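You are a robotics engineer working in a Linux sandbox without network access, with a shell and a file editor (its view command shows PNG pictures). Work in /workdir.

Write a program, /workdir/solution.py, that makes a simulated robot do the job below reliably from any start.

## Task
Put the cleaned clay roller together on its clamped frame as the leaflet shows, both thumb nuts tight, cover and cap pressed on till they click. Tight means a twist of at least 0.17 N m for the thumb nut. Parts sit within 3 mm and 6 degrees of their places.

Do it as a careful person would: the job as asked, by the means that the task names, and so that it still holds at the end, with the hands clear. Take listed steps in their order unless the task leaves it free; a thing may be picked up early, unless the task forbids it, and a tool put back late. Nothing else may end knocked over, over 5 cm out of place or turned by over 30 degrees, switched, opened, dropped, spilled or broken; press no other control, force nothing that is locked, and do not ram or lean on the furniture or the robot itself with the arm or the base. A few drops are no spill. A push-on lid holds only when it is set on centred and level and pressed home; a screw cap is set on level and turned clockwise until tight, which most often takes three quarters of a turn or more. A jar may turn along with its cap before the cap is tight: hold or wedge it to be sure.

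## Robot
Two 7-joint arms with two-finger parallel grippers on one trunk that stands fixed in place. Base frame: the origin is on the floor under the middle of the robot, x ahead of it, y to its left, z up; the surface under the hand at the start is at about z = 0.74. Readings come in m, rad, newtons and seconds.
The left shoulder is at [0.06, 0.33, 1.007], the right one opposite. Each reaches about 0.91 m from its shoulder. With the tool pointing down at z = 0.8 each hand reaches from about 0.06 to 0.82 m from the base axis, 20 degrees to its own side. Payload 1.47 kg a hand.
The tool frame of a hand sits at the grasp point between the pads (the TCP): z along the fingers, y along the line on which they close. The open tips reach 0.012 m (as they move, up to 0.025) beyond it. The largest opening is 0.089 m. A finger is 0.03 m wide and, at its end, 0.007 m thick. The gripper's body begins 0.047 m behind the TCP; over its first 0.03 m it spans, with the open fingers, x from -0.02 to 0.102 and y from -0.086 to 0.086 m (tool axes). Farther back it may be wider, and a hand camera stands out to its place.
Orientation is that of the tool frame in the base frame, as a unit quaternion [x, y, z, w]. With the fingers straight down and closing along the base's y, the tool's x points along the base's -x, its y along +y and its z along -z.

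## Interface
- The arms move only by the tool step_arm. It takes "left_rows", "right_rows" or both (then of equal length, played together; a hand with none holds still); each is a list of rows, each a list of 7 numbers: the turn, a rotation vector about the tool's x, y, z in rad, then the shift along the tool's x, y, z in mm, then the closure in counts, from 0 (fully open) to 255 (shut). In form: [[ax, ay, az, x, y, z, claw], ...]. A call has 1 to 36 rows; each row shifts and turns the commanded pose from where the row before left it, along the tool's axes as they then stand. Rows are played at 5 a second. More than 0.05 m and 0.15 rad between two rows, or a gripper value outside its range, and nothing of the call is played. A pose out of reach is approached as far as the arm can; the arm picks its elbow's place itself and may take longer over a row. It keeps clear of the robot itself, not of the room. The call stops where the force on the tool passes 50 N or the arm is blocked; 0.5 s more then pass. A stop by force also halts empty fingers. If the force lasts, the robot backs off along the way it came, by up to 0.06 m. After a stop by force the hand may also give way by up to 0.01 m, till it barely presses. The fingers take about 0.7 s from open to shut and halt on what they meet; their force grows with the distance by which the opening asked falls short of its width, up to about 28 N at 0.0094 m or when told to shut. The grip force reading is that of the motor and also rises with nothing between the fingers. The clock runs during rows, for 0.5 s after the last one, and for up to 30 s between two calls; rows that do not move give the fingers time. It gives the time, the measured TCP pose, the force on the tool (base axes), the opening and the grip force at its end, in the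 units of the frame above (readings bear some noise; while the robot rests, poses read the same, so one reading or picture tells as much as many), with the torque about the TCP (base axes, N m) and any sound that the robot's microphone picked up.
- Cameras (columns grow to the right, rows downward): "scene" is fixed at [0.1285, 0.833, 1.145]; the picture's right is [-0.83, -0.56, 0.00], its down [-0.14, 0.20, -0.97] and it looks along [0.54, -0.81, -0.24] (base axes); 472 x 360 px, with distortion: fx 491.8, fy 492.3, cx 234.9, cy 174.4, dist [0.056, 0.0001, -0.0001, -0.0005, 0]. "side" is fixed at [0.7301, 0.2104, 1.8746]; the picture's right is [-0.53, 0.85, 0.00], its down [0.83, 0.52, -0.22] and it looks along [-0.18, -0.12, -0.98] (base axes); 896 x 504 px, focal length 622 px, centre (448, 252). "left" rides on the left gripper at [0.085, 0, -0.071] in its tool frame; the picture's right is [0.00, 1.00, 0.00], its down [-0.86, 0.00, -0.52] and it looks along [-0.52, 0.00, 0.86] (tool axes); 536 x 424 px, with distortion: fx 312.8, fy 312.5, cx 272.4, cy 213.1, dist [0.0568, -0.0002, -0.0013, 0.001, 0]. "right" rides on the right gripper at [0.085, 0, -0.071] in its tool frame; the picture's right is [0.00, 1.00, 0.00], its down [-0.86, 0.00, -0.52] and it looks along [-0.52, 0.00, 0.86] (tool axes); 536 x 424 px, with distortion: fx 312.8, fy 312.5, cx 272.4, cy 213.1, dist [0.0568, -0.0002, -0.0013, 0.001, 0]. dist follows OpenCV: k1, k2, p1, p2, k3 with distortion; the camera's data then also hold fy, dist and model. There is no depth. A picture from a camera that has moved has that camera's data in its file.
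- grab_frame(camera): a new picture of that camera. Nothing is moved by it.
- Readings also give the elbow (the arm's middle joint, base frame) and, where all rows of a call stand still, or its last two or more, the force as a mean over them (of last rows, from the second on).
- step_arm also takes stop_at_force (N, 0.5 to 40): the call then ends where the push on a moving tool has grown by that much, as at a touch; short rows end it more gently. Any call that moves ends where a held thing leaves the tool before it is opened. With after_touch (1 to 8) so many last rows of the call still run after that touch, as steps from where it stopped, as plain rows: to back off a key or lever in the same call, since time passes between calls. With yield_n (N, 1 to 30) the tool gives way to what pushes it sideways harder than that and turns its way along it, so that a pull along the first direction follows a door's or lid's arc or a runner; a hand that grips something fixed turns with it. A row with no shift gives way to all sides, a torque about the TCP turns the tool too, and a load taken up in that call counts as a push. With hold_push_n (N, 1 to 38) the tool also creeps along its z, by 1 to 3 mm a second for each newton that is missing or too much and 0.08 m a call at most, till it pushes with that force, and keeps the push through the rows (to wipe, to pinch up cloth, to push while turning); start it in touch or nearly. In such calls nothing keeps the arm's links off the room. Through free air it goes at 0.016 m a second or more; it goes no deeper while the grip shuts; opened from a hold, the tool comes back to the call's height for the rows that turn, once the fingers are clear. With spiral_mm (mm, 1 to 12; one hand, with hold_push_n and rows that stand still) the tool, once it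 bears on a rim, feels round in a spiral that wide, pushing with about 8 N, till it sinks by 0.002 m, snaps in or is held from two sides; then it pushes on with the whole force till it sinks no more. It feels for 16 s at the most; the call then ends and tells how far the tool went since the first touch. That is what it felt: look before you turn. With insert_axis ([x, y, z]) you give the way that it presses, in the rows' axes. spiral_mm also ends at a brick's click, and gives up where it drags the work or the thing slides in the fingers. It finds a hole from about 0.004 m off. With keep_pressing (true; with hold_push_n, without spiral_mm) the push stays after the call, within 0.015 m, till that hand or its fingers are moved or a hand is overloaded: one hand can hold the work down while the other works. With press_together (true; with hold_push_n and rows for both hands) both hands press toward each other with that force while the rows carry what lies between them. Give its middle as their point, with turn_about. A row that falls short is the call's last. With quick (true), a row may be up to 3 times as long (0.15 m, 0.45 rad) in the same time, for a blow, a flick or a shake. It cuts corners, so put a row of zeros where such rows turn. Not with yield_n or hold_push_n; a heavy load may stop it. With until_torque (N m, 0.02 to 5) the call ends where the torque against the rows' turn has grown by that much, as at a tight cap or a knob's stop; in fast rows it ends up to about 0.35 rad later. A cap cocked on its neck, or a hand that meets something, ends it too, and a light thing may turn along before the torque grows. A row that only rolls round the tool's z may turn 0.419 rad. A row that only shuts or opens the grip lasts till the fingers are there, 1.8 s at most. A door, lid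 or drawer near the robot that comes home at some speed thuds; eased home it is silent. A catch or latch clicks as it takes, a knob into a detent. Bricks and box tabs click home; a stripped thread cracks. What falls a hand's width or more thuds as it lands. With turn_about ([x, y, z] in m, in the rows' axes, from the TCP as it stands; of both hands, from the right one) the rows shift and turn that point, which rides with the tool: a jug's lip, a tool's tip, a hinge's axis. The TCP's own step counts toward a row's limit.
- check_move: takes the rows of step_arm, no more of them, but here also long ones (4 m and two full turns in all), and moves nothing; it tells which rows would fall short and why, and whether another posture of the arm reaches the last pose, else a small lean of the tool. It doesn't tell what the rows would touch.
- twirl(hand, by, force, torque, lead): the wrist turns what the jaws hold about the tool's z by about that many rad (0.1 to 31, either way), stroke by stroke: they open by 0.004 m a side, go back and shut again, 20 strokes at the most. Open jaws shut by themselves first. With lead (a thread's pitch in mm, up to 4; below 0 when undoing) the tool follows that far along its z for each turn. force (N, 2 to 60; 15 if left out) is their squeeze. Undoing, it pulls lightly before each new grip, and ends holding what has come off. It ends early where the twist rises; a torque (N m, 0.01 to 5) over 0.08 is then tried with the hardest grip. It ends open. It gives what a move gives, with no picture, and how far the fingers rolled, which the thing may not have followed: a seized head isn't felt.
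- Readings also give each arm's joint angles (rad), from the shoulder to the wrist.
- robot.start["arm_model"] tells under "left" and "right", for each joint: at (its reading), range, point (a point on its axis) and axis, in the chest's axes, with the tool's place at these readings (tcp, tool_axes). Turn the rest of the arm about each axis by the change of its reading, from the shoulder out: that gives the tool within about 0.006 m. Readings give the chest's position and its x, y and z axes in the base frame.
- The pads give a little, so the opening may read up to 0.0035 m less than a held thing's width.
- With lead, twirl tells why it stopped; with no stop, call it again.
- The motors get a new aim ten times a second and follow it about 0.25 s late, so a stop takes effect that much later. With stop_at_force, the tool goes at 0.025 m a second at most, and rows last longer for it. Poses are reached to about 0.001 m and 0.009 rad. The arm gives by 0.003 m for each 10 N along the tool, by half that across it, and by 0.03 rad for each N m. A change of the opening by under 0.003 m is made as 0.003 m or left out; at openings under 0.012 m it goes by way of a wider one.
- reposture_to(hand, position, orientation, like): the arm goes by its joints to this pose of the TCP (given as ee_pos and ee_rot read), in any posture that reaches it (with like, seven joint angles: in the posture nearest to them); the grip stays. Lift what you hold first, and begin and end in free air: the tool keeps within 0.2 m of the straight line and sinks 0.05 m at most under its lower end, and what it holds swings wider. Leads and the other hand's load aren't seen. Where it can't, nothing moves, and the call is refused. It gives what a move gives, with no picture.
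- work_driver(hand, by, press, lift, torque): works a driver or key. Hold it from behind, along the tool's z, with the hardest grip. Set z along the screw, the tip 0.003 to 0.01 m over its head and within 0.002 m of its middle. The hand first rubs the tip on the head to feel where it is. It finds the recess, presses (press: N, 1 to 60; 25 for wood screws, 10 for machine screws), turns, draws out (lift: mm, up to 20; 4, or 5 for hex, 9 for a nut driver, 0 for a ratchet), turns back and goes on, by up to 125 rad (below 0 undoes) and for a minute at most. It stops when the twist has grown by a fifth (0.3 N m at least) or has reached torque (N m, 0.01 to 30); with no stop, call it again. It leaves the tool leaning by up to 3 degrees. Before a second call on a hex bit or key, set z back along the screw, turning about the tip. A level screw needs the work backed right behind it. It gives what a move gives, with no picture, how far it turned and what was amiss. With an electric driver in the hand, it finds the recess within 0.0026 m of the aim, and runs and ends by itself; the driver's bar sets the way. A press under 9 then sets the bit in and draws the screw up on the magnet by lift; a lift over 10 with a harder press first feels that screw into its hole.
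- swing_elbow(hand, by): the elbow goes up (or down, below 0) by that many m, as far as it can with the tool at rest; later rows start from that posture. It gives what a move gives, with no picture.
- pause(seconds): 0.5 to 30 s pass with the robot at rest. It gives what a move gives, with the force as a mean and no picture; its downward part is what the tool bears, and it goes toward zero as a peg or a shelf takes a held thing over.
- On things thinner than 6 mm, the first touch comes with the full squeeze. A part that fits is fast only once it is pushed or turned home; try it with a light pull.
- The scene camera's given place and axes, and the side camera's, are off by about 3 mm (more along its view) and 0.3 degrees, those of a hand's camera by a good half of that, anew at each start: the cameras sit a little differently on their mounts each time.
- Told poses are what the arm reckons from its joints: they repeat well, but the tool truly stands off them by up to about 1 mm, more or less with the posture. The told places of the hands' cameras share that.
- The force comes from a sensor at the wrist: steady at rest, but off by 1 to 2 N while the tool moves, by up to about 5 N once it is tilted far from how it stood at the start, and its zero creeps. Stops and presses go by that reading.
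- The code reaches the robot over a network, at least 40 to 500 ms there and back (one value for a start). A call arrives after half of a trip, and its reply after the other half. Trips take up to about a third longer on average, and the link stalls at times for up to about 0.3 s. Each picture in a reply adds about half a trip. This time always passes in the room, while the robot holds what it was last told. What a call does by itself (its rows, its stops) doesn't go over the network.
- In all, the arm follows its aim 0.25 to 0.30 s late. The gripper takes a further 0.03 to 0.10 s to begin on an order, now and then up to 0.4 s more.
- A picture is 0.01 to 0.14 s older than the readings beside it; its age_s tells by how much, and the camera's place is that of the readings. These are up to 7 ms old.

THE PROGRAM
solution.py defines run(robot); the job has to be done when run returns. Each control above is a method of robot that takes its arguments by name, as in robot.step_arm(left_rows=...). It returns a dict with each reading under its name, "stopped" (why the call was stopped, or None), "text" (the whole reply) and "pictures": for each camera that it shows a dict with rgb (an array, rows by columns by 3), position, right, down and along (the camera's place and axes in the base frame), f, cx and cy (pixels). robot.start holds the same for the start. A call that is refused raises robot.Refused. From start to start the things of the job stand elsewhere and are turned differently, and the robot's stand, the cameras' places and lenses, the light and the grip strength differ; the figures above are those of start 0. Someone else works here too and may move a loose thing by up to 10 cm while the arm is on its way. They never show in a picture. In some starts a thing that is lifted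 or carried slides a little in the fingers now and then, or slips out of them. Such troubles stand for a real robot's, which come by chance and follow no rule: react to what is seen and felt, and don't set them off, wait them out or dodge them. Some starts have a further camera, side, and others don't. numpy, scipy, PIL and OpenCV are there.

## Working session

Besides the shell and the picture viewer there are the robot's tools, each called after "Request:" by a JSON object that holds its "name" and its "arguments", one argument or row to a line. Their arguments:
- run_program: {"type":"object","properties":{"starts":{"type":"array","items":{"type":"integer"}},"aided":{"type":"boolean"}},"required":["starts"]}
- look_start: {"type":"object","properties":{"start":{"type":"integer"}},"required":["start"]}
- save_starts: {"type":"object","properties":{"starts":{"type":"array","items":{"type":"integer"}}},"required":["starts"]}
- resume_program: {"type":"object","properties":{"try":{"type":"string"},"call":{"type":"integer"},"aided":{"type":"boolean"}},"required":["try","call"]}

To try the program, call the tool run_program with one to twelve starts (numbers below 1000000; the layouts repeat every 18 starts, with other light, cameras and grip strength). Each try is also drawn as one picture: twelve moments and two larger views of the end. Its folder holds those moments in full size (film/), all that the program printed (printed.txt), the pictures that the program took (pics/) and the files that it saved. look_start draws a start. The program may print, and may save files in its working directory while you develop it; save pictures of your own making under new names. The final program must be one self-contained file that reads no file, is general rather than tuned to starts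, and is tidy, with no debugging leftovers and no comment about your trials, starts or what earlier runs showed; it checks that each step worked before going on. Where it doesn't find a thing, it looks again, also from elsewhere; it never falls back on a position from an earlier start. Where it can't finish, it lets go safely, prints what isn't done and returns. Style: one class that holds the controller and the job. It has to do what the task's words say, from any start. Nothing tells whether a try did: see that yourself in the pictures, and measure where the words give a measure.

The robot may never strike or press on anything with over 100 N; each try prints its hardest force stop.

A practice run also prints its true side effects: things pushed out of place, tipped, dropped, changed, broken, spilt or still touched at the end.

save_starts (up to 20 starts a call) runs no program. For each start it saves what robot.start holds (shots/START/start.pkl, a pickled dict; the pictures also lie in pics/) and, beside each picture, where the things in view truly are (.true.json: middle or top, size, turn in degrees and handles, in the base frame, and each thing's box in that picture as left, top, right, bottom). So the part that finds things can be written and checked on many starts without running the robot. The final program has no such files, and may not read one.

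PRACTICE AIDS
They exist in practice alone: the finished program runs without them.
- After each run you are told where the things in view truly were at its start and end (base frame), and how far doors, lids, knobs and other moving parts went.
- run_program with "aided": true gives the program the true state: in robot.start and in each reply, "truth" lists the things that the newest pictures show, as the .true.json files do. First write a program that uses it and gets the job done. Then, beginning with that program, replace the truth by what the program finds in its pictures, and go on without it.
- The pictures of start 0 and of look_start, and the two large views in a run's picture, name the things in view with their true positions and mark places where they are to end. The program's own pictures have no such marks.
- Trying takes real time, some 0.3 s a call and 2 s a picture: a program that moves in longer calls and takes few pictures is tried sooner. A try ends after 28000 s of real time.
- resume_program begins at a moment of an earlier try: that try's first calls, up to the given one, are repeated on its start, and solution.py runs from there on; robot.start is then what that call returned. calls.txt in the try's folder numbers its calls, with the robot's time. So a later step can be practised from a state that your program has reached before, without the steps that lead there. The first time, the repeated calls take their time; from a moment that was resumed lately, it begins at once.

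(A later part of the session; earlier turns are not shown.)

```bash
cd /workdir && cat src/d_hand.py src/e_see.py
```

```text
# ---------------------------------------------------------------- the hand

OPEN = 88.8
SLACK = 9.0  # the fingers open this much wider than the part
HOVER = 55.0  # the hand stops this far above a grasp to look
EASY = 6.0  # the cost of a grasp that needs no second thought
CAMERA_MOUNT = shift(85.0, 0, -70.5) @ turn(Y, -31.13) @ turn(Z, 90)


def tip_reach(opening):
    """How far the fingertips stand beyond the TCP; their linkage swings on a circle."""
    return np.sqrt(55.0 ** 2 - (opening / 2 - 8.9) ** 2) - 30.0


def hand_boxes(opening):
    """Boxes (low corner, high corner) in tool axes that enclose the hand; the pads come first."""
    w, tip = opening / 2, tip_reach(opening)
    finger = [((-16, w, tip - 40), (16, w + 7, tip)),
              ((-9, w + 7, tip - 42), (9, w + 13, tip - 10)),
              ((-15, min(w + 3, 16), -50), (15, w + 20, tip - 40)),
              ((-8, w + 20, tip - 60), (8, w + 34, tip - 46)),
              ((-8, w + 20, tip - 100), (8, min(w + 53, 88), tip - 58))]
    boxes = []
    for (x0, y0, z0), (x1, y1, z1) in finger:
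        boxes += [((x0, y0, z0), (x1, y1, z1)), ((x0, -y1, z0), (x1, -y0, z1))]
    boxes += [((-25, -55, -80), (34, 55, -46)), ((-32, -55, -120), (36, 55, -80)),
              ((-38, -55, -180), (38, 55, -120)), ((-59, -18, -121), (-30, 18, -79)),
              ((36, -6, -128), (76, 6, -94)), ((73, -16, -102), (113, 16, -64))]
    return np.array(boxes, float)


def cropped(points, low, high):
    for axis in (2, 0, 1):
        points = points.compress((points[:, axis] > low[axis]) & (points[:, axis] < high[axis]), 0)
    return points


def box_gaps(boxes, points):
    """Signed distance from each box (rows) to each point (columns)."""
    x, y, z = (np.maximum(boxes[:, :1, k] - points[:, k], points[:, k] - boxes[:, 1:, k]) for k in range(3))
    outside = np.sqrt(np.maximum(x, 0) ** 2 + np.maximum(y, 0) ** 2 + np.maximum(z, 0) ** 2)
    return outside + np.minimum(np.maximum(np.maximum(x, y), z), 0)


def hand_room(tool, opening, cloud, least):
    """Gaps (8 at most) from the fingers, their links and the hand's body to the table or the cloud,
    or None if one is under the least. Links and body need more room, so theirs are scaled down."""
    boxes, gaps = hand_boxes(opening), []
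    middles, halves = apply(tool, boxes.mean(1)), np.ptp(boxes, axis=1) @ np.abs(tool[:3, :3]).T / 2
    for group, scale in ((slice(0, 4), 1.0), (slice(4, 10), 2.0), (slice(10, None), 2.5)):
        low, high = (middles - halves)[group].min(0), (middles + halves)[group].max(0)
        near = cropped(cloud, low - 8 * scale, high + 8 * scale)
        near = cropped(apply(inverse(tool), near), boxes[group, 0].min(0) - 8 * scale,
                       boxes[group, 1].max(0) + 8 * scale)
        gaps.append(box_gaps(boxes[group], near).min(initial=low[2] - TABLE) / scale)
        if gaps[-1] < least:
            return None
    return np.minimum(gaps, 8.0)


def behind_boxes(boxes, eye, points):
    """Which points a box hides from the eye."""
    rays = points - eye
    spans = (boxes[:, :, None] - eye) / np.where(np.abs(rays) < 1e-9, 1e-9, rays)
    enter, leave = spans.min(1).max(2), spans.max(1).min(2)
    return ((enter < leave) & (enter > 0) & (enter < 1)).any(0)


@functools.cache
def holds(model):
    """The ways to hold this part, each with the tool's poses (in the part's axes) at its headings."""
    found = []
    for rank, stretch in enumerate(model.bands):
        spine = np.linspace((*stretch.at, stretch.bottom), (*stretch.at, stretch.top), 30)
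        tip, length = tip_reach(stretch.width), stretch.top - stretch.bottom
        spins = np.array(stretch.spins or range(0, 360, 15))
        axes = np.array([shift(*spine.mean(0)) @ turn(Z, spin) for spin in spins])
        for pitch, aside, depth in itertools.product(range(-165, 181, 15), (0, -5, 5, -10, 10),
                                                     (0, 1.5, 3, 4.5, 6, 9, 12)):
            grasps = axes @ downward(0, pitch) @ shift(-aside, 0, depth - tip)
            x, _, z = apply(inverse(grasps[0]), spine).T
            contact = length * np.mean((np.abs(x) < 14) & (z < tip - 0.3))
            if contact > 3 and box_gaps(hand_boxes(stretch.width + 4),
                                        apply(inverse(grasps[0]), model.cloud)).min() > 1.2:
                cost = rank + (aside / 10) ** 2 + 2 * (min(length, 16) / min(contact, 16) - 1) + 0.02 * depth
                found.append(Record(width=stretch.width, spins=spins, grasps=grasps, cost=cost,
                                    skew=abs(pitch) + abs(aside) / 10))
    return found


def tilt_cost(tools):
    """A cost that rises as the fingers leave the vertical, or close along a slope."""
    slope, tilt = np.abs(tools[:, 2, 1]), np.degrees(np.arccos(np.clip(-tools[:, 2, 2], -1, 1)))
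    return np.where((tilt < 63) & (slope < 0.35), 0.25 * (tilt / 15) ** 1.5 + 20 * slope ** 2, np.inf)


def best_leg(model, choices, source, target):
    """The best hand, hold and grasp to take a part from one station to another."""
    bounds = [hold.cost + sum(tilt_cost(station.pose @ hold.grasps).min() for station in (source, target))
              for hold in choices]
    best, tried = Record(cost=np.inf), 0
    for index in np.argsort(bounds):
        hold = choices[index]
        if bounds[index] >= best.cost or tried > 14:
            break
        if hold.cost + source.costs(hold).min() >= best.cost:
            continue
        costs = hold.cost + source.costs(hold)[:, :, None] + target.costs(hold)[:, None]
        costs[:, np.subtract.outer(hold.spins, hold.spins) % (model.symmetry or 15) != 0] = np.inf
        side, first, second = np.unravel_index(np.argmin(costs), costs.shape)
        tried += costs.min() < np.inf
        if costs.min() < best.cost:
            best = Record(cost=costs.min(), hand=HANDS[side], width=hold.width, grasp=hold.grasps[first],
                          target=target.pose @ hold.grasps[second] @ inverse(hold.grasps[first]), final=target.final)
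    return best


# ---------------------------------------------------------------- the arm

HANDS = 'left', 'right'
ARM_LENGTH, WRIST_BACK, WRIST_ASIDE = 649.0, 247.0, 76.0


def wrist_of(shoulder, tool):
    """The wrist's centre, and the twist of its last joint (0 with the camera facing away)."""
    flange = tool[:3, 3] - WRIST_BACK * tool[:3, 2]
    away = unit((flange - shoulder) @ tool[:3, :3] * (1, 1, 0))
    return flange - WRIST_ASIDE * tool[:3, :3] @ away, -np.degrees(np.arctan2(away[1], away[0]))


def tool_at(shoulder, position, axis, twist):
    """The tool's pose at this position, pointing along axis, with that twist of the wrist."""
    across = unit(np.cross(axis, position - shoulder))
    pose = shift(*position)
    pose[:3, :3] = np.c_[np.cross(across, axis), across, axis]
    return pose @ turn(Z, twist)


def strain(shoulder, tool):
    """A cost that rises toward the limits of the arm's reach and of its wrist."""
    wrist, twist = wrist_of(shoulder, tool)
    slack = ARM_LENGTH - np.linalg.norm(wrist - shoulder)
    if not 6 < slack < 500 or abs(twist) > 166:
        return np.inf
    return (max(45 - slack, slack - 430, 0) / 25) ** 2 + (max(abs(twist) - 130, 0) / 25) ** 2


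def arm_room(shoulder, tool, cloud):
    """The gap between the cloud and the wrist or the forearm, taken at its lowest."""
    wrist = wrist_of(shoulder, tool)[0]
    spine = np.r_[np.linspace(tool[:3, 3] - 190 * tool[:3, 2], tool[:3, 3] - WRIST_BACK * tool[:3, 2], 2),
                  np.linspace(wrist, (wrist + shoulder) / 2, 7)]
    high = cloud[cloud[:, 2] > spine[:, 2].min() - 80]
    return np.linalg.norm(high - spine[:, None], axis=2).min(initial=spine[:, 2].min() - TABLE) - 55


def eased(path, stride=45.0):
    """Poses along path(0 to 1), one for each row, starting and ending gently."""
    fine = [path(share) for share in np.linspace(0, 1, 13)]
    effort = 12 * max(max(distance(a, b) / stride, angle_between(a, b) / 7.5) for a, b in zip(fine, fine[1:]))
    return [path(s * s * (3 - 2 * s)) for s in np.linspace(0, 1, int(1.5 * effort) + 3)[1:]]


def straight(start, goal, stride=45.0):
    return eased(lambda share: blend(start, goal, share), stride)


def rows_along(poses, claw):
    return [[*map(float, spin_between(a, b)), *map(float, apply(inverse(a), b[:3, 3])), claw]
            for a, b in zip(poses, poses[1:])]


# ---------------------------------------------------------------- pictures

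SWELL = 0.2
EVIDENCE = 100


def told_camera(picture):
    pose = shift(*1000 * np.array(picture['position']))
    pose[:3, :3] = Rotation.from_matrix(np.c_[picture['right'], picture['down'], picture['along']]).as_matrix()
    return pose


def gradients(rgb, blur):
    """The picture smoothed, its colour gradients, and the brightness to measure them against."""
    smooth = cv2.GaussianBlur(np.asarray(rgb, np.float32), (0, 0), blur)
    return Record(rgb=smooth, level=cv2.GaussianBlur(smooth.mean(2), (0, 0), 2.0)[..., None] + 30,
                  slopes=[cv2.Scharr(smooth, -1, *order, scale=1 / 32) for order in ((1, 0), (0, 1))])


def make_shot(picture, tool, opening):
    """A hand camera's picture with its gradients, its lens and the state of the hand."""
    lens = np.array([[picture['f'], 0, picture['cx']],
                     [0, picture.get('fy', picture['f']), picture['cy']], [0, 0, 1.0]])
    return Record(**vars(gradients(picture['rgb'], 0.7)), tool=tool, opening=opening, lens=lens,
                  dist=np.array(picture.get('dist', [0] * 5), float))


def project(shot, points):
    local = (points - shot.pose[:3, 3]) @ shot.pose[:3, :3]
    depth = np.maximum(local[..., 2], 1.0)
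    x, y = np.clip(local[..., 0] / depth, -3, 3), np.clip(local[..., 1] / depth, -3, 3)
    k1, k2, p1, p2, k3 = shot.dist
    r = x * x + y * y
    gain = 1 + r * (k1 + r * (k2 + r * k3))
    u = x * gain + 2 * p1 * x * y + p2 * (r + 2 * x * x)
    v = y * gain + 2 * p2 * x * y + p1 * (r + 2 * y * y)
    return np.stack([u, v], -1) * shot.lens.diagonal()[:2] + shot.lens[:2, 2]


def on_level(shot, pixels, z):
    """Where the rays through these pixels meet the level plane at height z."""
    flat = cv2.undistortPoints(np.array(pixels, float).reshape(-1, 1, 2), shot.lens, shot.dist)[:, 0]
    rays = np.c_[flat, np.ones(len(flat))] @ shot.pose[:3, :3].T
    return shot.pose[:3, 3] + rays * ((z - shot.pose[2, 3]) / np.minimum(rays[:, 2:], -1e-3))


def sample(image, pixels):
    flat = pixels.reshape(-1, 2).astype(np.float32)
    rows = np.resize(flat, (len(flat) // 1024 + 1, 1024, 2))
    values = cv2.remap(image, rows, None, cv2.INTER_LINEAR, borderMode=cv2.BORDER_REPLICATE)
    return values.reshape(-1, image.shape[2])[:len(flat)].reshape(pixels.shape[:-1] + image.shape[2:])


def in_view(shot, points, margin=0.5):
    """Which points lie in the picture and are not hidden by the fingers."""
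    pixels = project(shot, points)
    seen = np.all((pixels > 3) & (pixels < np.array(shot.rgb.shape[1::-1]) - 4), 1)
    seen &= (points - shot.pose[:3, 3]) @ shot.pose[:3, 2] > 20
    to_tool = inverse(shot.tool)
    fingers = hand_boxes(shot.opening)[:-3] + np.array([[-margin], [margin]])
    seen[seen] = ~behind_boxes(fingers, apply(to_tool, shot.pose[:3, 3]), apply(to_tool, points[seen]))
    return seen


def hidden_by(model, pose, eye, points, start=0.6):
    """Which points the model, standing at this pose, hides from the eye."""
    to_model = inverse(pose)
    points = apply(to_model, points)
    rays = unit(apply(to_model, eye) - points)
    spans = (np.array([model.low, model.high])[:, None] - points) / np.where(rays == 0, 1e-9, rays)
    enter, leave = np.maximum(spans.min(0).max(1), start), spans.max(0).min(1)
    hidden = enter < leave
    steps = enter[hidden, None] + (leave - enter)[hidden, None] * np.linspace(0, 1, 36) ** 1.6
    hidden[hidden] = inside(model.solids, points[hidden, None] + rays[hidden, None] * steps[..., None]).any(1)
    return hidden


def visible(shot, points, others):
    seen = in_view(shot, points)
    for model, pose in others:
        seen[seen] = ~hidden_by(model, pose, shot.pose[:3, 3], points[seen])
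    return seen


def facing_edges(model, eye):
    """Points, directions and outward normals of the edges that the eye sees (model axes), and which are outlines."""
    facing = np.einsum('nkj,nj->nk', model.edges[:, 2:], eye - model.edges[:, 0]) > 0
    outline = facing[:, 0] != facing[:, 1]
    chosen = np.flatnonzero(outline | (model.sharp & facing[:, 0]))
    lifted = model.edges[chosen, 0] + 0.15 * (model.edges[chosen, 2] + model.edges[chosen, 3])
    chosen = chosen[~hidden_by(model, np.eye(4), eye, lifted)]
    return model.edges[chosen, 0], model.edges[chosen, 1], unit(model.edges[chosen, 2:].sum(1)), outline[chosen]


def facing_skin(model, eye, count=200):
    """Some of the surface points that the eye sees (model axes), and their colours."""
    chosen = np.flatnonzero(np.sum(model.normals * unit(eye - model.skin), 1) > 0.4)
    chosen = np.random.default_rng(0).permutation(chosen)[:count]
    chosen = chosen[~hidden_by(model, np.eye(4), eye, model.skin[chosen] + 2.5 * model.normals[chosen])]
    return model.skin[chosen], model.colours[chosen]


def in_sight(facing, model, pose, shot, others=()):
    """Those of the model's facing edges or skin that show in the picture."""
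    found = facing(model, apply(inverse(pose), shot.pose[:3, 3]))
    seen = visible(shot, apply(pose, found[0]), others)
    return [values[seen] for values in found]


def picture_normals(shot, points, directions):
    pixels = project(shot, points)
    along = unit(project(shot, points + 0.1 * directions) - pixels)
    return pixels, np.stack([along[..., 1], -along[..., 0]], -1)


def edge_strength(shot, pixels, normals):
    """The colour gradient across an edge with these normals, less a share of that along it."""
    dx, dy = (sample(slope, pixels) for slope in shot.slopes)
    across = np.linalg.norm(dx * normals[..., :1] + dy * normals[..., 1:], axis=-1)
    along = np.linalg.norm(dy * normals[..., :1] - dx * normals[..., 1:], axis=-1)
    return np.maximum(across - 0.7 * along, 0)


def nearest_edges(shot, pixels, normals, reach):
    """For each pixel the offset, along its normal, of the likeliest edge, and its clearness (0 to 1)."""
    offsets = np.arange(-reach - 0.5, reach + 0.6, 0.5)
    strength = edge_strength(shot, pixels[:, None] + offsets[:, None] * normals[:, None], normals[:, None])
    before, here, after = strength[:, :-2], strength[:, 1:-1], strength[:, 2:]
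    contrast = here / sample(shot.level, pixels)
    clearness = np.where((here >= before) & (here > after), contrast ** 2 / (contrast ** 2 + 0.04 ** 2), 0)
    best = np.argmax(clearness * np.exp(-0.8 * (offsets[1:-1] / reach) ** 2), 1)
    pick = np.arange(len(pixels)), best
    fine = 0.25 * (after - before)[pick] / np.maximum((2 * here - before - after)[pick], 1e-6)
    return offsets[1:-1][best] + np.clip(fine, -0.25, 0.25), clearness[pick]


def fit(model, pose, shots, spread, reaches=(5, 3, 2, 1.5), axes=np.eye(3), others=(), pivot=None):
    """Aligns the model's edges with the pictures'. spread tells how far the given pose may be off along and about
    the axes; blur and bevels may also swell or shrink the part. Returns the pose and the share of edges seen."""
    basis = np.c_[np.kron(np.eye(2), axes) * np.array(spread, float), np.zeros(6)]
    centre = apply(pose, model.centre if pivot is None else pivot)
    state, support = np.zeros(7), 0.0
    for reach in reaches:
        current = nudged(pose, basis @ state, centre)
        slopes, offsets, weights, outlines = [], [], [], []
        for shot in shots:
            points, directions, outward, outline = in_sight(facing_edges, model, current, shot, others)
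            if len(points) < 8:
                continue
            points, swell = apply(current, points + SWELL * state[6] * outward), SWELL * outward @ current[:3, :3].T
            pixels, normals = picture_normals(shot, points, directions @ current[:3, :3].T)
            offset, clearness = nearest_edges(shot, pixels, normals, reach)
            push = np.stack([np.sum((project(shot, points + 0.1 * axis) - pixels) * normals, 1) * 10
                             for axis in np.eye(3)], 1)
            lever = points - centre - (basis @ state)[:3]
            slopes.append(np.c_[np.c_[push, np.radians(np.cross(lever, push))] @ basis[:, :6], np.sum(push * swell, 1)])
            offsets.append(offset)
            weights.append(clearness)
            outlines.append(outline)
        if not slopes:
            return pose, 0.0
        slopes, offsets, weights, outlines = map(np.concatenate, (slopes, offsets, weights, outlines))
        step = np.zeros(7)
        for scale in (reach, reach / 2, reach / 3, reach / 4):
            trust = weights / (1 + ((offsets - slopes @ step) / scale) ** 2) ** 2 * EVIDENCE / len(weights)
            step = np.linalg.solve(slopes.T @ (slopes * trust[:, None]) + np.eye(7),
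                                   slopes.T @ (trust * offsets) - state)
        state += step
        support = np.average(weights * np.exp(-((offsets - slopes @ step) / 1.1) ** 2),
                             weights=np.where(outlines, 1.0, 0.5))
    return nudged(pose, basis @ state, centre), support


def finger_outline(opening):
    """Points and directions (tool axes) along the straight outlines of both fingers."""
    lines = [((16, 6.85, -4), (16, 6.85, -16)), ((15, 2.5, -1.15), (15, 6, -1.15)),
             ((11, 0.05, -0.95), (-11, 0.05, -0.95)), ((-14.65, 0.05, -5), (-14.65, 0.05, -34))]
    base = np.array([0, opening / 2, tip_reach(opening)])
    points = np.concatenate([np.linspace(a, b, 16) + base for a, b in lines])
    directions = np.repeat([unit(np.subtract(b, a)) for a, b in lines], 16, axis=0)
    return (np.concatenate([points, points * (1, -1, 1)]),
            np.concatenate([directions, directions * (1, -1, 1)]))


def calibrate(shots):
    """The camera's true seat on the hand, from where the fingers show in its pictures.
    The last unknown is by how many pixels the lens's blur makes them look thinner."""
    spread = np.array([1.6, 1.6, 1.6, 0.16, 0.16, 0.16, 0.5])
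    outlines = [finger_outline(shot.opening) for shot in shots]

    def camera(values):
        return Record(pose=nudged(CAMERA_MOUNT, values[:6], CAMERA_MOUNT[:3, 3]), lens=shots[0].lens,
                      dist=shots[0].dist)

    def misfit(values, points, found, normals, weights, scale):
        errors = np.sum((project(camera(values), points) - found) * normals, 1) + values[6]
        return np.r_[1.5 * weights * errors / np.sqrt(len(shots) * np.hypot(1, errors / scale)), values / spread]

    values = np.zeros(7)
    for reach in (14, 9, 5, 3, 2, 2):
        marks = []
        for shot, (points, directions) in zip(shots, outlines):
            pixels, normals = picture_normals(camera(values), points, directions)
            offsets, clearness = nearest_edges(shot, pixels, normals, reach)
            found = pixels + offsets[:, None] * normals
            before, after = (sample(shot.rgb, found + side * normals).max(1) for side in (-2.5, 2.5))
            dark_on_light = np.minimum(before, after) < 0.6 * np.maximum(before, after)
            marks.append((points, found, normals * np.sign(after - before)[:, None], clearness * dark_on_light))
        values = least_squares(misfit, values, args=(*map(np.concatenate, zip(*marks)), reach / 8)).x
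    return camera(values).pose
```

```bash
cd /workdir && cat src/f_find.py src/m_move.py
```

```text
# ---------------------------------------------------------------- finding things

# Shades of each material: log(red / green), log(green / blue) and log(brightness), less the table's.
SHADES = {'table': [(0, 0, 0.05), (0, 0.02, -0.3)],
          'shade': [(0, 0, 0.05), (0, 0.02, -0.3), (0.03, 0.05, -0.7)],
          'paper': [(0.02, 0.1, 0.35), (0.03, 0.12, 0.1)],
          'wood': [(0.23, 0.37, -0.05), (0.14, 0.2, 0.1), (0.27, 0.4, -0.6)],
          'brass': [(-0.02, 0.17, 0.35), (0.05, 0.35, 0.3), (0.12, 0.55, 0.15), (0.24, 0.7, -0.2),
                    (0.2, 0.58, -0.5), (0.28, 0.8, -0.85), (0.35, 1, -1.3), (0.43, 1.05, -0.9), (0.52, 1.35, -0.7)],
          'ivory': [(0, 0.09, 0.4), (0.03, 0.15, 0.15), (0.07, 0.2, -0.3), (0.1, 0.2, -0.7)],
          'brown': [(0.26, 0.28, -0.3), (0.3, 0.34, -0.8), (0.3, 0.36, -1.3)],
          'pink': [(0.67, -0.35, 0.05), (0.48, -0.25, 0.1), (0.38, -0.21, 0.12), (0.65, -0.3, -0.6),
                   (0.77, -0.33, -0.35), (0.85, -0.32, -0.8), (0.85, -0.3, -1.15)],
          'green': [(-0.32, 0.1, -0.15), (-0.2, 0.05, 0.1), (-0.28, 0.1, -0.7)],
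          'black': [(0.02, 0, -0.8), (0.06, 0.06, -1.3), (0.1, 0.1, -1.8), (0.18, 0.22, -1.4)],
          'steel': [(0, 0, 0.4), (0, 0.02, -0.15), (0.06, 0.1, -0.57), (0.26, 0.4, -0.45)]}
SHADE_SPREAD = np.array([0.09, 0.14, 0.3], np.float32)
DOUBTFUL, LIKELY, SURE = 0.22, 0.3, 0.45  # credits of a sighting
SURVEY = [(540, 590), (430, 400), (640, 400), (640, 130), (430, 130),
          (430, -140), (640, -140), (640, -410), (430, -410), (540, -600)]
LOOKOUTS = list(itertools.product((420, 660), (520, 270, 20, -230, -480, -700)))
MAP_CORNER, MAP_CELL, MAP_SHAPE = (100, -900), 3, (330, 600)
LEDGES = 0.0, 11.5, 20.3, 29.5, 150.0  # the table, the frame's foot, the parts board, the cheek, the side plate


def shades_of(rgb):
    red, green, blue = np.moveaxis(np.log(rgb + 6), -1, 0)
    return np.stack([red - green, green - blue, (red + green + blue) / 3], -1)


def commonest_shade(shades, guess):
    """The centre of the cluster of shades that lies nearest to the guess."""
    for width in (0.1, 0.07, 0.05, 0.04, 0.04):
        weights = np.exp(-np.sum(((shades - guess) / (width, width, 0.5)) ** 2, 1))
        guess = (weights @ shades + 20 * guess) / (weights.sum() + 20)
    return guess


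def likeness(shot, pixels, material):
    """How much (0 to 1) the picture looks like that material at these pixels."""
    shades = (shades_of(sample(shot.rgb, pixels)) - shot.grey)[..., None, :]
    return np.exp(-0.5 * np.min(np.sum(((shades - SHADES[material]) / SHADE_SPREAD) ** 2, -1), -1))


def pixel_grid(shot, spacing):
    height, width = shot.rgb.shape[:2]
    return np.mgrid[4:width - 4:spacing, 4:height - 4:spacing].reshape(2, -1).T


def colour_match(model, pose, shots, others=()):
    """The share of the model's surface in view that has its colour in the pictures."""
    matches = [[]]
    for shot in shots:
        points, colours = in_sight(facing_skin, model, pose, shot, others)
        pixels = project(shot, apply(pose, points))
        matches += [likeness(shot, pixels[colours == colour], colour) for colour in set(colours)]
    matches = np.concatenate(matches)
    return matches.sum() / (len(matches) + 10)


def resting(model, stance):
    """The model's pose when it rests on the table in this stance, its centre over the origin."""
    pose = turn(X, stance[0]) @ turn(Z, stance[1]) @ shift(*-model.centre)
    return shift(z=TABLE - (apply(pose, model.cloud)[:, 2].min() if stance[0] else -model.centre[2])) @ pose


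@functools.cache
def tipped(model, stance):
    """The stance with as much more tilt as still lets the part fall back into it."""
    heights = [apply(resting(model, (stance[0] + extra, stance[1])), model.skin.mean(0))[2]
               for extra in range(10, 90, 5)]
    return stance[0] + 0.45 * (10 + 5 * np.argmax(np.diff(heights) < 0)), stance[1]


def cells(points):
    """Indices of these points in a map of the table."""
    return tuple(np.clip((points[..., k] - MAP_CORNER[k]) // MAP_CELL, 0, MAP_SHAPE[k] - 1).astype(int)
                 for k in (0, 1))


def height_map(things):
    heights = np.zeros(MAP_SHAPE, np.float32)
    for model, pose in things:
        points = apply(pose, model.cloud)
        np.maximum.at(heights, cells(points), points[:, 2] - TABLE)
    return cv2.morphologyEx(heights, cv2.MORPH_CLOSE, np.ones((3, 3)))


def ledges(others):
    """Heights over the table at which a thing may stand, each with a map of where it can."""
    heights = height_map([other for other in others if other[0] in (FRAME, BOARD, PLATE)])
    return [(level, cv2.dilate(np.uint8(np.abs(heights - level) < 3), np.ones((7, 7))) > 0) for level in LEDGES]


def edge_match(shot, view, grain, points, directions):
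    """How well (0 to 1) edges at these points agree with the gradients of a blurred view."""
    pixels, normals = picture_normals(shot, points, directions)
    contrast = grain * edge_strength(view, pixels, normals) / sample(view.level, pixels)[..., 0]
    return contrast / (contrast + 0.03)


def grain_of(model, shot, centre):
    """The blur (pixels) at which the model still shows its shape."""
    return max(model.radius * shot.lens[0, 0] / np.linalg.norm(shot.pose[:3, 3] - centre) / 13, 1)


def sweep(model, stance, shot, floors, others):
    """Tries a resting pose at every heading on all that has its colour; gives the best (score, pose) pairs."""
    eye = apply(inverse(stance), (0, 0, TABLE + 370))
    edges, directions, *_ = facing_edges(model, eye)
    skin, colours = facing_skin(model, eye, 600)
    inland = np.linalg.norm(skin[:, None] - edges, axis=2).min(1) * (colours == model.colour)
    anchor = apply(stance, skin[np.argmax(inland)])
    grain = grain_of(model, shot, on_level(shot, shot.lens[:2, 2], TABLE)[0])
    view = gradients(shot.rgb, grain)
    pixels = pixel_grid(shot, 1.3 * grain)
    pixels = pixels[likeness(shot, pixels, model.colour) > np.maximum(likeness(shot, pixels, 'table'), 0.25)]
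    if not len(pixels):
        return []
    parts = [other for other in others if other[0].bands]
    spots = [on_level(shot, pixels, anchor[2] + level) for level, _ in floors]
    unclaimed = visible(shot, on_level(shot, pixels, TABLE), parts)
    spots = np.concatenate([points[where[cells(points)] & unclaimed] for points, (_, where) in zip(spots, floors)])
    spots = spots[visible(shot, spots, others)]
    period = model.symmetry if abs(stance[2, 2]) > 0.9 else 360
    spins = [turn(Z, yaw) @ shift(*-anchor) @ stance for yaw in np.arange(0, period or 1, 7.5)]
    spot, spin = np.indices((len(spots), len(spins))).reshape(2, -1)
    scores, random = np.zeros(len(spot)), np.random.default_rng(0)

    def placed(points):
        return np.array([apply(pose, points) for pose in spins])[spin] + spots[spot, None]

    for samples, kept in ((6, 12000), (14, 2000), (40, 300), (100, 300)):
        picked = random.integers(len(edges), size=samples)
        points = placed(edges[picked])
        scores += edge_match(shot, view, grain, points, placed(edges[picked] + directions[picked]) - points).sum(1)
        picked = random.integers(len(skin), size=samples // 2)
        for colour in set(colours[picked]):
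            scores += likeness(shot, project(shot, placed(skin[picked][colours[picked] == colour])), colour).sum(1)
        best = np.argsort(-scores)[:kept]
        scores, spot, spin = scores[best], spot[best], spin[best]
    return distinct(model, [(score / 240, shift(*spots[i]) @ spins[k]) for score, i, k in zip(scores, spot, spin)], 4)


def best_of(scored):
    return max(scored, key=lambda pair: pair[0], default=(0.0, None))


def distinct(model, scored, count):
    """The best of these (score, pose) pairs that differ from one another."""
    chosen = []
    for score, pose in sorted(scored, key=lambda pair: -pair[0]):
        marks = apply(pose, model.centre + model.radius * np.array([0 * Z, Z, X * (model.symmetry == 360)]))
        if all(np.linalg.norm(marks - other, axis=1).max() > 0.35 * model.radius for *_, other in chosen):
            chosen.append((score, pose, marks))
            if len(chosen) == count:
                break
    return [(score, pose) for score, pose, _ in chosen]


def polish(model, pose, shots, reach, others=(), axes=np.eye(3), pivot=None):
    """Searches for a better pose within that reach (along and about the axes), in ever finer rounds."""
    basis, random = np.kron(np.eye(2), axes) * np.array(reach, float), np.random.default_rng(0)
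    centre = apply(pose, model.centre if pivot is None else pivot)
    views = []
    for shot in shots:
        points, directions, *_ = in_sight(facing_edges, model, pose, shot, others)
        skin, colours = in_sight(facing_skin, model, pose, shot, others)
        if len(points) > 15:
            picked, grain = random.integers(len(points), size=70), min(grain_of(model, shot, centre), 3)
            views.append((shot, gradients(shot.rgb, grain), grain, apply(pose, points[picked]),
                          directions[picked] @ pose[:3, :3].T, apply(pose, skin[colours == model.colour][:25])))
    states = random.uniform(-1, 1, (700, 6))
    for scatter in (0.2, 0.1, 0.05, 0.0):
        twists = states @ basis.T
        spins, scores = Rotation.from_rotvec(np.radians(twists[:, 3:])).as_matrix(), np.zeros(len(states))

        def moved(points):
            return (points - centre) @ spins.transpose(0, 2, 1) + (centre + twists[:, None, :3])

        for shot, view, grain, points, directions, skin in views:
            scores += edge_match(shot, view, grain, moved(points), directions).sum(1)
            scores += likeness(shot, project(shot, moved(skin)), model.colour).sum(1)
        best = states[np.argsort(-scores)[:12]]
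        states = np.clip(np.r_[best, np.repeat(best, 16, 0) + random.normal(0, scatter, (192, 6))], -1, 1)
    return nudged(pose, basis @ best[0], centre) if views else pose


def credit(model, pose, shots, support, others):
    """How sure (0 to 1) it is that the model stands at this pose, by its edges and its colours."""
    return support * np.sqrt(colour_match(model, pose, shots, others))


def neighbours(model, pose, others):
    centre = apply(pose, model.centre)
    return [(other, place) for other, place in others
            if np.linalg.norm(apply(place, other.centre) - centre) < other.radius + model.radius + 90]


def plausible(model, pose, shots, others):
    """Whether the model would stand clear of the other things, with bare table or one of them around it."""
    others, points = neighbours(model, pose, others), apply(pose, model.coarse)
    centre = apply(pose, model.centre)
    core, rim = points - 3 * unit(points - centre), points + 9 * unit((points - centre) * (1, 1, 0))
    for other, place in others:
        if (inside(other.solids, apply(inverse(place), core)).mean() > 0.25
                or other.bands and model.bands and np.linalg.norm(apply(place, other.centre) - centre) < 15):
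            return False
    parts = [other for other in others if other[0].bands and model.bands]
    if not any(visible(shot, on_level(shot, project(shot, centre), TABLE + 1), parts) for shot in shots) and parts:
        return False
    rim[:, 2] = TABLE + 0.5
    around = [likeness(shot, project(shot, rim[visible(shot, rim, [(model, pose), *others])]), 'shade')
              for shot in shots]
    return model in (FRAME, PLATE) or np.mean(np.concatenate([np.ones(8), *around]) > 0.3) > 0.6


def grounded(model, pose, eye):
    """The pose moved along the line of sight until the model's lowest point is on the nearest ledge."""
    gaps = apply(pose, model.cloud)[:, 2].min() - TABLE - np.array(LEDGES)
    ray = apply(pose, model.centre) - eye
    return shift(*-ray / ray[2] * np.clip(min(gaps, key=abs), -6, 6)) @ pose


def examine(model, pose, shots, others, reach):
    """Settles a pose that may be off by that reach, or turned to a like heading. Gives (credit, pose)."""
    near = neighbours(model, pose, others)
    seeing = [shot for shot in shots if in_view(shot, apply(pose, model.coarse)).mean() > 0.3]
    if not seeing:
        return 0.0, pose
    level = abs(pose[2, 2]) > 0.9
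    spin = 10 if model.symmetry or not level else 0
    starts = [(pose, 0.25, 0.2) if level else (pose, 0.4, 8)]
    if model is PLATE:
        starts = [(shift(*pose[:2, 3], TABLE) @ turn(Z, heading(pose)), 0.25, 0.2), (pose, 3, 12)]
    results = []
    for start, lift, tipping in starts:
        if reach:
            start = polish(model, start, seeing, (reach, reach, 4 * (lift - 0.25), tipping, tipping, spin), near)
        for yaw in model.twins if reach else (0,):
            twin = start @ shift(*model.centre) @ turn(Z, yaw) @ shift(*-model.centre)
            for _ in range(1 if level else 2):
                twin = twin if level else grounded(model, twin, seeing[-1].pose[:3, 3])
                twin, support = fit(model, twin, seeing, (3, 3, lift, tipping / 2, tipping / 2, spin / 2), others=near)
            if not level and not model.symmetry:
                twin = twin @ turn(Z, np.degrees(np.arctan2(-twin[2, 0], twin[2, 1])))
            sunk = max(TABLE - apply(twin, model.cloud)[:, 2].min(), 0)
            odd = max(min(abs(lean(twin) - tilt) for tilt, _ in (UPRIGHT, *model.stances)) - 15, 0)
            results.append((credit(model, twin, seeing, support, near) * (1 - 0.02 * lift - 0.03 * sunk - 0.02 * odd),
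                            twin))
    return best_of(results)


def locate(model, shots, others, stances):
    """The likeliest places of such a thing as (credit, pose) pairs; what is partly out of view counts less."""
    floors = ledges(others)[:None if model.bands else 1]
    found = []
    for stance in stances:
        guesses = [guess for shot in shots for guess in sweep(model, resting(model, stance), shot, floors, others)]
        found += [examine(model, pose, shots, others, 13) for _, pose in distinct(model, guesses, 6)]
    return [(score * np.any([in_view(shot, apply(pose, model.coarse)) for shot in shots], 0).mean(), pose)
            for score, pose in found if plausible(model, pose, shots, others)]


def map_points(z):
    x, y = (np.indices(MAP_SHAPE) + 0.5) * MAP_CELL + np.reshape(MAP_CORNER, (2, 1, 1))
    return np.dstack([x, y, np.full(MAP_SHAPE, z)])


def material_maps(shots, z, materials):
    """For each material a map of its mean likeness at height z; 0 where no picture shows."""
    points = map_points(z).reshape(-1, 3)
    sums, counts = np.zeros((len(materials), len(points)), np.float32), np.zeros(len(points), np.float32)
    for shot in shots:
        seen = in_view(shot, points, 2)
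        sums[:, seen] += [likeness(shot, project(shot, points[seen]), material) for material in materials]
        counts += seen
    return (sums / np.maximum(counts, 1)).reshape(-1, *MAP_SHAPE)


def leaflet_pose(contrast, frame, shots):
    """Finds the leaflet by the line behind the frame where the table gives way to paper, then by its edges."""
    strip = np.array(list(itertools.product(range(-210, 211, 20), (-12, -7.5, -3, 3, 7.5, 12), [0])))
    spots = frame[:3, 3] + list(itertools.product(range(100, 400, 2), range(-200, 201, 10), [0]))
    yaws = np.arange(-114, -65, 2)
    scores = np.array([contrast[cells(spots[:, None] + apply(turn(Z, yaw), strip))] @ np.sign(strip[:, 1])
                       for yaw in yaws])
    yaw, spot = np.unravel_index(np.argmax(scores), scores.shape)
    pose = shift(*spots[spot]) @ turn(Z, yaws[yaw]) @ turn(X, 60)
    pose = fit(SHEET, pose, shots, (1, 8, 1, 0.2, 0.2, 2), (9, 6, 3, 2), pivot=np.zeros(3))[0]
    ends = np.array(list(itertools.product((-210, 210), range(10, 300, 10), [0])))

    def brighter_inside(pose):
        total = 0.0
        for shot in shots:
            seen = ends[in_view(shot, apply(pose, ends))]
            inner, outer = (shades_of(sample(shot.rgb, project(shot, apply(pose, seen * (scale, 1, 1)))))[:, 2]
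                            for scale in (0.985, 1.015))
            total += np.clip(inner - outer, -0.2, 0.2).sum()
        return total

    return max((pose @ shift(aside) for aside in range(-40, 41, 2)), key=brighter_inside)


# ---------------------------------------------------------------- the robot at work

class Setback(Exception):
    """A step didn't work out as planned."""


class RollerAssembly:
    """Moves the two arms, keeps track of the things on the table, and does the job."""

    def __init__(self, robot):
        self.robot = robot
        self.readings, self.clicks = dict(robot.start), 0
        self.things = [Record(model=model, pose=None, state='lost', views=[], decoys=[], misses=[])
                       for model in (FRAME, BOARD, *(step.model for step in LEAFLET))]
        self.frame, self.board = self.things[:2]
        self.frames = {}  # the frame's pose as each arm sees it
        self.clutter, self.bare = np.zeros((0, 3)), np.zeros(MAP_SHAPE, np.uint8)
        self.mishaps = []  # hands and poses of the tool that led to trouble in the present step
        self.claws = dict.fromkeys(HANDS, 0)
        self.loads = dict.fromkeys(HANDS)
        self.mounts = dict.fromkeys(HANDS, CAMERA_MOUNT)
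        self.greys = dict.fromkeys(HANDS, np.array([0.0, 0.0, 5.0]))
        self.shoulders, self.wrist_senses, self.camera_offsets, self.rests = {}, {}, {}, {}
        for hand, side in zip(HANDS, (1, -1)):
            arm = robot.start['arm_model'][hand]
            self.shoulders[hand] = 1000 * np.add(robot.start['chest position'], arm['point'][1])
            self.wrist_senses[hand] = np.sign(np.dot(arm['axis'][6], arm['tool_axes'][2]))
            self.camera_offsets[hand] = (told_camera(robot.start['pictures'][hand])
                                         - self.tool(hand) @ CAMERA_MOUNT)[:3, 3]
            self.rests[hand] = tool_at(self.shoulders[hand], np.array([430, side * 620, 1060]), -Z, 0)

    # ------------------------------------------------------------ readings and moves

    def call(self, control, **arguments):
        reply = getattr(self.robot, control)(**arguments)
        self.readings.update(reply)
        self.clicks += 'snap' in reply['text']
        return reply

    def tool(self, hand):
        pose = shift(*1000 * np.array(self.readings[hand + '_ee_pos']))
        pose[:3, :3] = Rotation.from_quat(self.readings[hand + '_ee_rot']).as_matrix()
        return pose

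    def opening(self, hand):
        return 1000 * self.readings[hand + '_opening']

    def mishap(self, hand, tool, reason):
        """Notes a pose for later plans to keep away from, and gives the setback to raise."""
        self.mishaps.append((hand, tool))
        return Setback(reason)

    def play(self, hand, poses, **options):
        """Leads the tool through these poses; the reply tells whether it was stopped."""
        rows = rows_along([self.tool(hand), *poses], self.claws[hand])
        for first in range(0, len(rows), 36):
            reply = self.call('step_arm', **{hand + '_rows': rows[first:first + 36]}, **options)
            if reply['stopped']:
                break
        return reply

    def glide(self, hand, goal, stride=25.0, **options):
        return self.play(hand, straight(self.tool(hand), goal, stride) + [goal] * 2, **options)

    def settle(self, hand, goal, tolerance=0.45):
        """Goes to a pose nearby, as exactly as the joints allow."""
        for _ in range(4):
            error = inverse(goal) @ self.tool(hand)
            if np.linalg.norm(error[:3, 3] * (1, 1, 0.6)) < tolerance and angle_between(error, np.eye(4)) < 0.3:
                return
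            if self.glide(hand, goal)['stopped']:
                raise self.mishap(hand, goal, 'the hand was stopped')
            tolerance += 0.1

    def rise(self, hand, by):
        return self.glide(hand, shift(z=by) @ self.tool(hand), stride=10)

    def lower(self, hand, height, force=7.0):
        """Goes slowly down to that height or to a touch, and gives the way that is left."""
        tool = self.tool(hand)
        self.glide(hand, shift(z=height - tool[2, 3]) @ tool, stride=5, stop_at_force=force)
        return self.tool(hand)[2, 3] - height

    def push(self, hand, force, poses=None, **options):
        """Presses straight down with that force, standing still or going through these poses."""
        tool = self.tool(hand)
        return self.play(hand, poses or [tool] * 10, hold_push_n=force,
                         insert_axis=[*map(float, -tool[2, :3])], **options)

    def set_opening(self, hand, opening):
        self.claws[hand] = int(np.clip(round((OPEN - opening) / 0.35), 0, 255))
        return self.call('step_arm', **{hand + '_rows': [[0] * 6 + [self.claws[hand]]]})

    def in_reach(self, hand, poses):
        """Asks the robot whether the arm can follow these poses from its present posture."""
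        picked = np.unique(np.linspace(0, len(poses) - 1, 36).round().astype(int))
        rows = rows_along([self.tool(hand), *(poses[k] for k in picked)], self.claws[hand])
        return 'fall short' not in self.robot.check_move(**{hand + '_rows': rows})['text']

    # ------------------------------------------------------------ paths

    def obstacles(self, *without, detail='cloud'):
        """Surface points of all that stands on the table."""
        points = np.concatenate([self.clutter] + [apply(pose, getattr(model, detail))
                                                  for model, pose in self.others(*without)])
        return points[points[:, 2] > TABLE + 1.5]

    def passable(self, hand, tool, cloud):
        """Whether the arm and its load have room to spare at this pose of the tool."""
        shoulder, load = self.shoulders[hand], self.loads[hand]
        if np.linalg.norm(wrist_of(shoulder, tool)[0] - shoulder) > ARM_LENGTH - 4:
            return False
        if load:
            pose, model = tool @ inverse(load.grasp), load.model
            gaps = box_gaps(np.array([[model.low, model.high]]), apply(inverse(pose), cloud))
            if gaps.min(initial=apply(pose, model.coarse)[:, 2].min() - TABLE) < 14:
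                return False
        return hand_room(tool, self.opening(hand), cloud, 7.5) is not None and arm_room(shoulder, tool, cloud) > 12

    def routes(self, hand, goal):
        """Clear ways to the goal, the lowest first: straight up, across in a bow, and straight down."""
        shoulder, start = self.shoulders[hand], self.tool(hand)
        joint = self.wrist_senses[hand] * np.degrees(self.readings[hand + '_joint angles'][6])
        cloud = self.obstacles(detail='coarse')
        ends = [[lifted for lifted in (shift(z=z) @ pose for z in (0, 15, 35, 70, 110, 150, 190, 240, 300))
                 if self.passable(hand, lifted, cloud)] for pose in (start, goal)]
        choices = itertools.product(*ends, (0, 50, 110, 180), (0, 0.2, 0.4))
        for a, b, rise, draw in sorted(choices, key=lambda c: c[0][2, 3] + c[1][2, 3] + 1.5 * c[2] + 400 * c[3]):
            twists = joint + wrapped(wrist_of(shoulder, a)[1] - joint), wrist_of(shoulder, b)[1]

            def across(share):
                position = a[:3, 3] + share * (b[:3, 3] - a[:3, 3])
                position += np.sin(np.pi * share) * (rise * Z + draw * (shoulder - position) * (1, 1, 0))
                axis = unit(a[:3, 2] + share * (b[:3, 2] - a[:3, 2]))
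                return tool_at(shoulder, position, axis, np.interp(share, (0, 1), twists))

            count = int((distance(a, b) + 2 * rise + 900 * draw + 2 * abs(twists[1] - twists[0])) / 14) + 3
            shares = sorted(np.linspace(0, 1, count)[1:-1], key=lambda share: (share * 61.8) % 1)
            if all(self.passable(hand, across(share), cloud) for share in shares):
                yield ((straight(start, a) if distance(start, a) else []) + eased(across)
                       + (straight(b, goal) if distance(b, goal) else []))

    def travel(self, hand, goal, then=()):
        """Goes to the goal round the obstacles, in a posture that also reaches the poses after it."""
        other = HANDS[hand == 'left']
        if goal is not self.rests[hand] and not self.loads[other]:
            self.withdraw(other)
        for remedy in (None, self.raise_elbow, self.start_afresh):
            if remedy:
                remedy(hand)
            for poses in itertools.islice(self.routes(hand, goal), 3):
                if self.in_reach(hand, [*poses, *then]):
                    if self.play(hand, poses + [goal] * 2)['stopped'] or distance(self.tool(hand), goal) > 12:
                        raise self.mishap(hand, goal, 'the arm was stopped on its way')
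                    return
        raise self.mishap(hand, goal, 'no way leads there')

    def withdraw(self, hand):
        if distance(self.tool(hand), self.rests[hand]) > 20:
            self.travel(hand, self.rests[hand])
            if abs(self.readings[hand + '_joint angles'][2]) > 0.7:
                self.start_afresh(hand)

    def raise_elbow(self, hand):
        with contextlib.suppress(self.robot.Refused):
            self.call('swing_elbow', hand=hand, by=0.2)

    def start_afresh(self, hand):
        """Takes the arm to its resting place and into a plain posture, far from its joints' ends."""
        rest = self.rests[hand]
        if distance(self.tool(hand), rest) > 20:
            poses = next(self.routes(hand, rest), [])
            while len(poses) > 1 and not self.in_reach(hand, poses):
                poses = poses[:int(0.8 * len(poses))]
            self.play(hand, poses or [self.tool(hand)])
            self.glide(hand, shift(z=max(rest[2, 3] - self.tool(hand)[2, 3], 0)) @ self.tool(hand))
        with contextlib.suppress(self.robot.Refused):
            self.call('reposture_to', hand=hand, position=list(rest[:3, 3] / 1000),
                      orientation=list(Rotation.from_matrix(rest[:3, :3]).as_quat()),
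                      like=[-0.65, 0.0, 0.0, 1.7, 0.0, 1.4, 0.0])
```

```bash
cd /workdir && cat src/n_look.py src/o_plan.py
```

```text
    # ------------------------------------------------------------ looking

    def snap(self, hand):
        picture = self.robot.grab_frame(camera=hand)['pictures'][hand]
        tool = shift(*-self.camera_offsets[hand]) @ told_camera(picture) @ inverse(CAMERA_MOUNT)
        return self.develop(hand, make_shot(picture, tool, self.opening(hand)))

    def develop(self, hand, shot):
        """Gives a picture its camera's true pose, and the shade that the table has in it."""
        shot.hand, shot.pose = hand, shot.tool @ self.mounts[hand]
        shot.grey = commonest_shade(shades_of(sample(shot.rgb, pixel_grid(shot, 6))), self.greys[hand])
        return shot

    def overview(self, x, y):
        """A picture from high above this spot, or as near to it as an arm gets."""
        hand = HANDS[int(y < 0)]
        shoulder, camera = self.shoulders[hand], downward(90 if hand == 'left' else -90) @ turn(Z, 90)
        tool = shift(max(x, 400), y, TABLE + 370) @ camera @ inverse(CAMERA_MOUNT)
        while np.linalg.norm(wrist_of(shoulder, tool)[0] - shoulder) > ARM_LENGTH - 15:
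            tool = shift(*10 * unit((shoulder - tool[:3, 3]) * (1, 1, 0))) @ tool
        self.travel(hand, tool)
        return self.snap(hand)

    def tune_camera(self, hand, shots):
        self.mounts[hand] = calibrate(shots)
        middle = map_points(TABLE)[57:200:2, 200:400:2].reshape(-1, 3)
        shades = np.concatenate([shades_of(sample(shot.rgb, project(shot, middle[in_view(shot, middle)])))
                                 for shot in shots])
        self.greys[hand] = commonest_shade(shades, np.median(shades, 0))
        for shot in shots:
            self.develop(hand, shot)

    def others(self, *without):
        """Model and pose of all else whose place is known."""
        return [(thing.model, thing.pose) for thing in self.things
                if thing not in without and thing.state not in ('held', 'lost')]

    def recognise(self, thing, shots):
        """Looks for a thing in these pictures: in its slots, upright, and then in any stance."""
        model, others = thing.model, self.others(thing)
        slots = [self.board.pose @ turn(Z, yaw) @ shift(*slot) for slot in SLOTS.get(model, ())
                 for yaw in (0, 180) if self.board.state != 'lost']
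        slots = [slot for slot in slots if all(np.hypot(*(slot - pose)[:2, 3]) > 8 for _, pose in others)]
        for stances in (None, model.stances[:1], model.stances[1:]):
            found = ([examine(model, slot, shots, others, 0) for slot in slots] if stances is None
                     else locate(model, shots, others, stances))
            score, pose = best_of((score - 0.13 * self.doubts(thing, pose), pose) for score, pose in found)
            if score > LIKELY:
                thing.pose, thing.state = pose, 'loose'
                thing.views = [shot for shot in shots if in_view(shot, apply(pose, model.coarse)).all()]
                return True
        return False

    @staticmethod
    def doubts(thing, pose):
        """How often a closer look has failed to find the thing at this pose."""
        return sum(np.linalg.norm(apply(pose, thing.model.centre) - decoy) < 12 for decoy in thing.decoys)

    def follow_board(self, shots):
        """Sees whether the parts board has been moved, along with all that stands on it."""
        board, before = self.board, self.board.pose
        riders = [thing for thing in self.things if thing.state == 'loose' and thing.model in SLOTS
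                  and before is not None and inside(BOARD.solids, apply(inverse(before), thing.pose[:3, 3] - 2 * Z))]
        for thing in riders:
            thing.state = 'lost'
        if self.recognise(board, shots) and riders:
            board.pose = min(board.pose, board.pose @ turn(Z, 180), key=lambda pose: angle_between(pose, before))
        for thing in riders:
            thing.pose, thing.state = board.pose @ inverse(before) @ thing.pose, 'loose'

    def search(self, thing):
        """Looks for a thing anew, first where it was last and then all over the table."""
        spots = LOOKOUTS
        if thing.pose is not None:
            last = thing.pose[:2, 3]
            spots = [last, last + (0, 70), *sorted(spots, key=lambda spot: np.linalg.norm(spot - last))]
        shots = []
        for spot in spots:
            with contextlib.suppress(Setback):
                shots = [*shots[-1:], self.overview(*spot)]
            if thing.model in SLOTS:
                self.follow_board(shots)
            if self.recognise(thing, shots):
                return
        thing.decoys.clear()
        raise Setback(f'the {thing.model.name} is nowhere to be seen')

    def survey(self):
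        """Looks the table over, and finds the frame, the parts and what stands in the way."""
        for hand in HANDS:
            self.start_afresh(hand)
        shots = [self.overview(*spot) for spot in SURVEY]
        for hand in HANDS:
            self.tune_camera(hand, [shot for shot in shots if shot.hand == hand])
        self.take_stock(shots)
        for thing in self.things:
            if thing.state == 'lost':
                with contextlib.suppress(Setback):
                    self.search(thing)

    def take_stock(self, shots):
        if not self.recognise(self.frame, shots):
            self.search(self.frame)
        self.frame.state = 'fixed'
        for hand in HANDS:
            self.frames[hand] = fit(FRAME, self.frame.pose, [shot for shot in shots if shot.hand == hand],
                                    (2, 2, 1, 0.1, 0.1, 0.5))[0]
        table, paper, wood = material_maps(shots, TABLE + 2, ('table', 'paper', 'wood'))
        scene = make_shot(self.robot.start['pictures']['scene'], shift(z=-1000), OPEN)
        scene.pose = told_camera(self.robot.start['pictures']['scene'])
        self.things.append(Record(model=SHEET, pose=leaflet_pose(paper - table, self.frame.pose, [*shots, scene]),
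                                  state='fixed'))
        for thing in sorted(self.things, key=lambda thing: -thing.model.radius):
            if thing.state == 'lost':
                self.recognise(thing, shots)
        self.bare = cv2.medianBlur(np.uint8(table > 0.55), 5)
        known = cv2.dilate(np.uint8(height_map(self.others()) > 2), np.ones((7, 7)))
        inland = cv2.morphologyEx(self.bare, cv2.MORPH_CLOSE, np.ones((41, 41)))
        wooden = map_points(TABLE)[cv2.medianBlur(np.uint8(wood > 0.6), 3) * inland > known]
        self.clutter = np.concatenate([wooden + z * Z for z in (4, 8, 12)])

    # ------------------------------------------------------------ planning

    def station(self, part, pose, lift, coming=(), final=False):
        """A place to take or put the part, with the costs (hands by headings) of each hold there."""
        cloud = np.concatenate([self.obstacles(part), *(apply(self.frame.pose @ step.seat, step.model.cloud)
                                                        for step in coming)])
        cloud = cloud[np.linalg.norm(cloud[:, :2] - pose[:2, 3], axis=1) < 330]
        shoulders = [self.shoulders[hand] for hand in HANDS]

        @functools.cache
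        def costs(hold):
            tools = pose @ hold.grasps
            table = np.tile(tilt_cost(tools), (2, 1))
            for hand, tool in self.mishaps:
                if np.hypot(*(tool - pose)[:2, 3]) < 90:
                    table[HANDS.index(hand)] += EASY * np.exp(-2 * np.sum((tools - tool)[:, :3, :3] ** 2, (1, 2)))
            for tool, column in zip(tools, table.T):
                if column.min() < np.inf:
                    column += [max(strain(shoulder, shift(z=z) @ tool) for z in (0, lift)) for shoulder in shoulders]
                if column.min() < np.inf:
                    gaps = hand_room(tool, hold.width + SLACK, cloud, 1.2)
                    column += np.inf if gaps is None else np.sum(4 / gaps - 0.5)
                if column.min() < np.inf:
                    column[[arm_room(shoulder, tool, cloud) < 15 for shoulder in shoulders]] = np.inf
            return table

        return Record(pose=pose, costs=costs, final=final)

    def free_spots(self, part):
        """A few roomy spots on the bare table, near the middle of both arms' reach."""
        free = np.uint8(self.bare & (height_map(self.others(part)) < 1))
        room = MAP_CELL * cv2.distanceTransform(free, cv2.DIST_L2, 3) - part.model.radius
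        points = map_points(0).reshape(-1, 3)[room.ravel() > 15]
        merits = np.minimum(room[room > 15], 70) - 0.15 * np.linalg.norm(points - (430, 0, 0), axis=1)
        spots = []
        while len(points) and len(spots) < 3:
            spots.append(points[np.argmax(merits)])
            apart = np.linalg.norm(points - spots[-1], axis=1) > 130
            points, merits = points[apart], merits[apart]
        return spots

    def stopovers(self, part):
        """Poses on the table, no further from upright than the part is now: as set down, and once at rest."""
        model, tilt = part.model, lean(part.pose)
        for spot, stance in itertools.product(self.free_spots(part), sorted(model.stances)):
            if stance[0] < tilt + 40:
                for yaw in range(0, 360 if stance[0] or tilt > 45 else model.symmetry or 1, 45):
                    yield [shift(*spot) @ turn(Z, yaw) @ resting(model, way)
                           for way in (tipped(model, stance) if stance[0] < tilt - 45 else stance, stance)]

    def plan(self, part, step, direct=True):
        """The next leg of the part's way: to its seat or, if that is awkward, to a stopover."""
        model = part.model
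        seating = [hold for hold in holds(model) if hold.skew <= step.skew]
        source = self.station(part, part.pose, HOVER)
        seat = self.station(part, self.frame.pose @ step.seat, step.entry + 20, final=True)
        best = best_leg(model, seating if direct else [], source, seat)
        least = best.cost - EASY / 2
        for down, rest in self.stopovers(part) if best.cost > EASY else ():
            leg = best_leg(model, holds(model), source, self.station(part, down, HOVER))
            if leg.cost < least:
                onward = best_leg(model, seating, self.station(part, rest, HOVER), seat)
                if leg.cost + min(onward.cost, 100 + lean(rest)) < least:
                    best, least, leg.rest = leg, leg.cost + min(onward.cost, 100 + lean(rest)), rest
                if max(leg.cost, onward.cost) < EASY:
                    break
        if best.cost == np.inf:
            raise Setback(f'the {model.name} is out of reach')
        return best

    def gets_walled_in(self, part, step):
        """Whether the part will be hard to reach once the steps before its own are done."""
        now, later = (best_leg(part.model, holds(part.model), station, station).cost
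                      for station in (self.station(part, part.pose, HOVER, coming)
                                      for coming in ((), LEAFLET[:LEAFLET.index(step)])))
        return later > now + 2 * EASY
```

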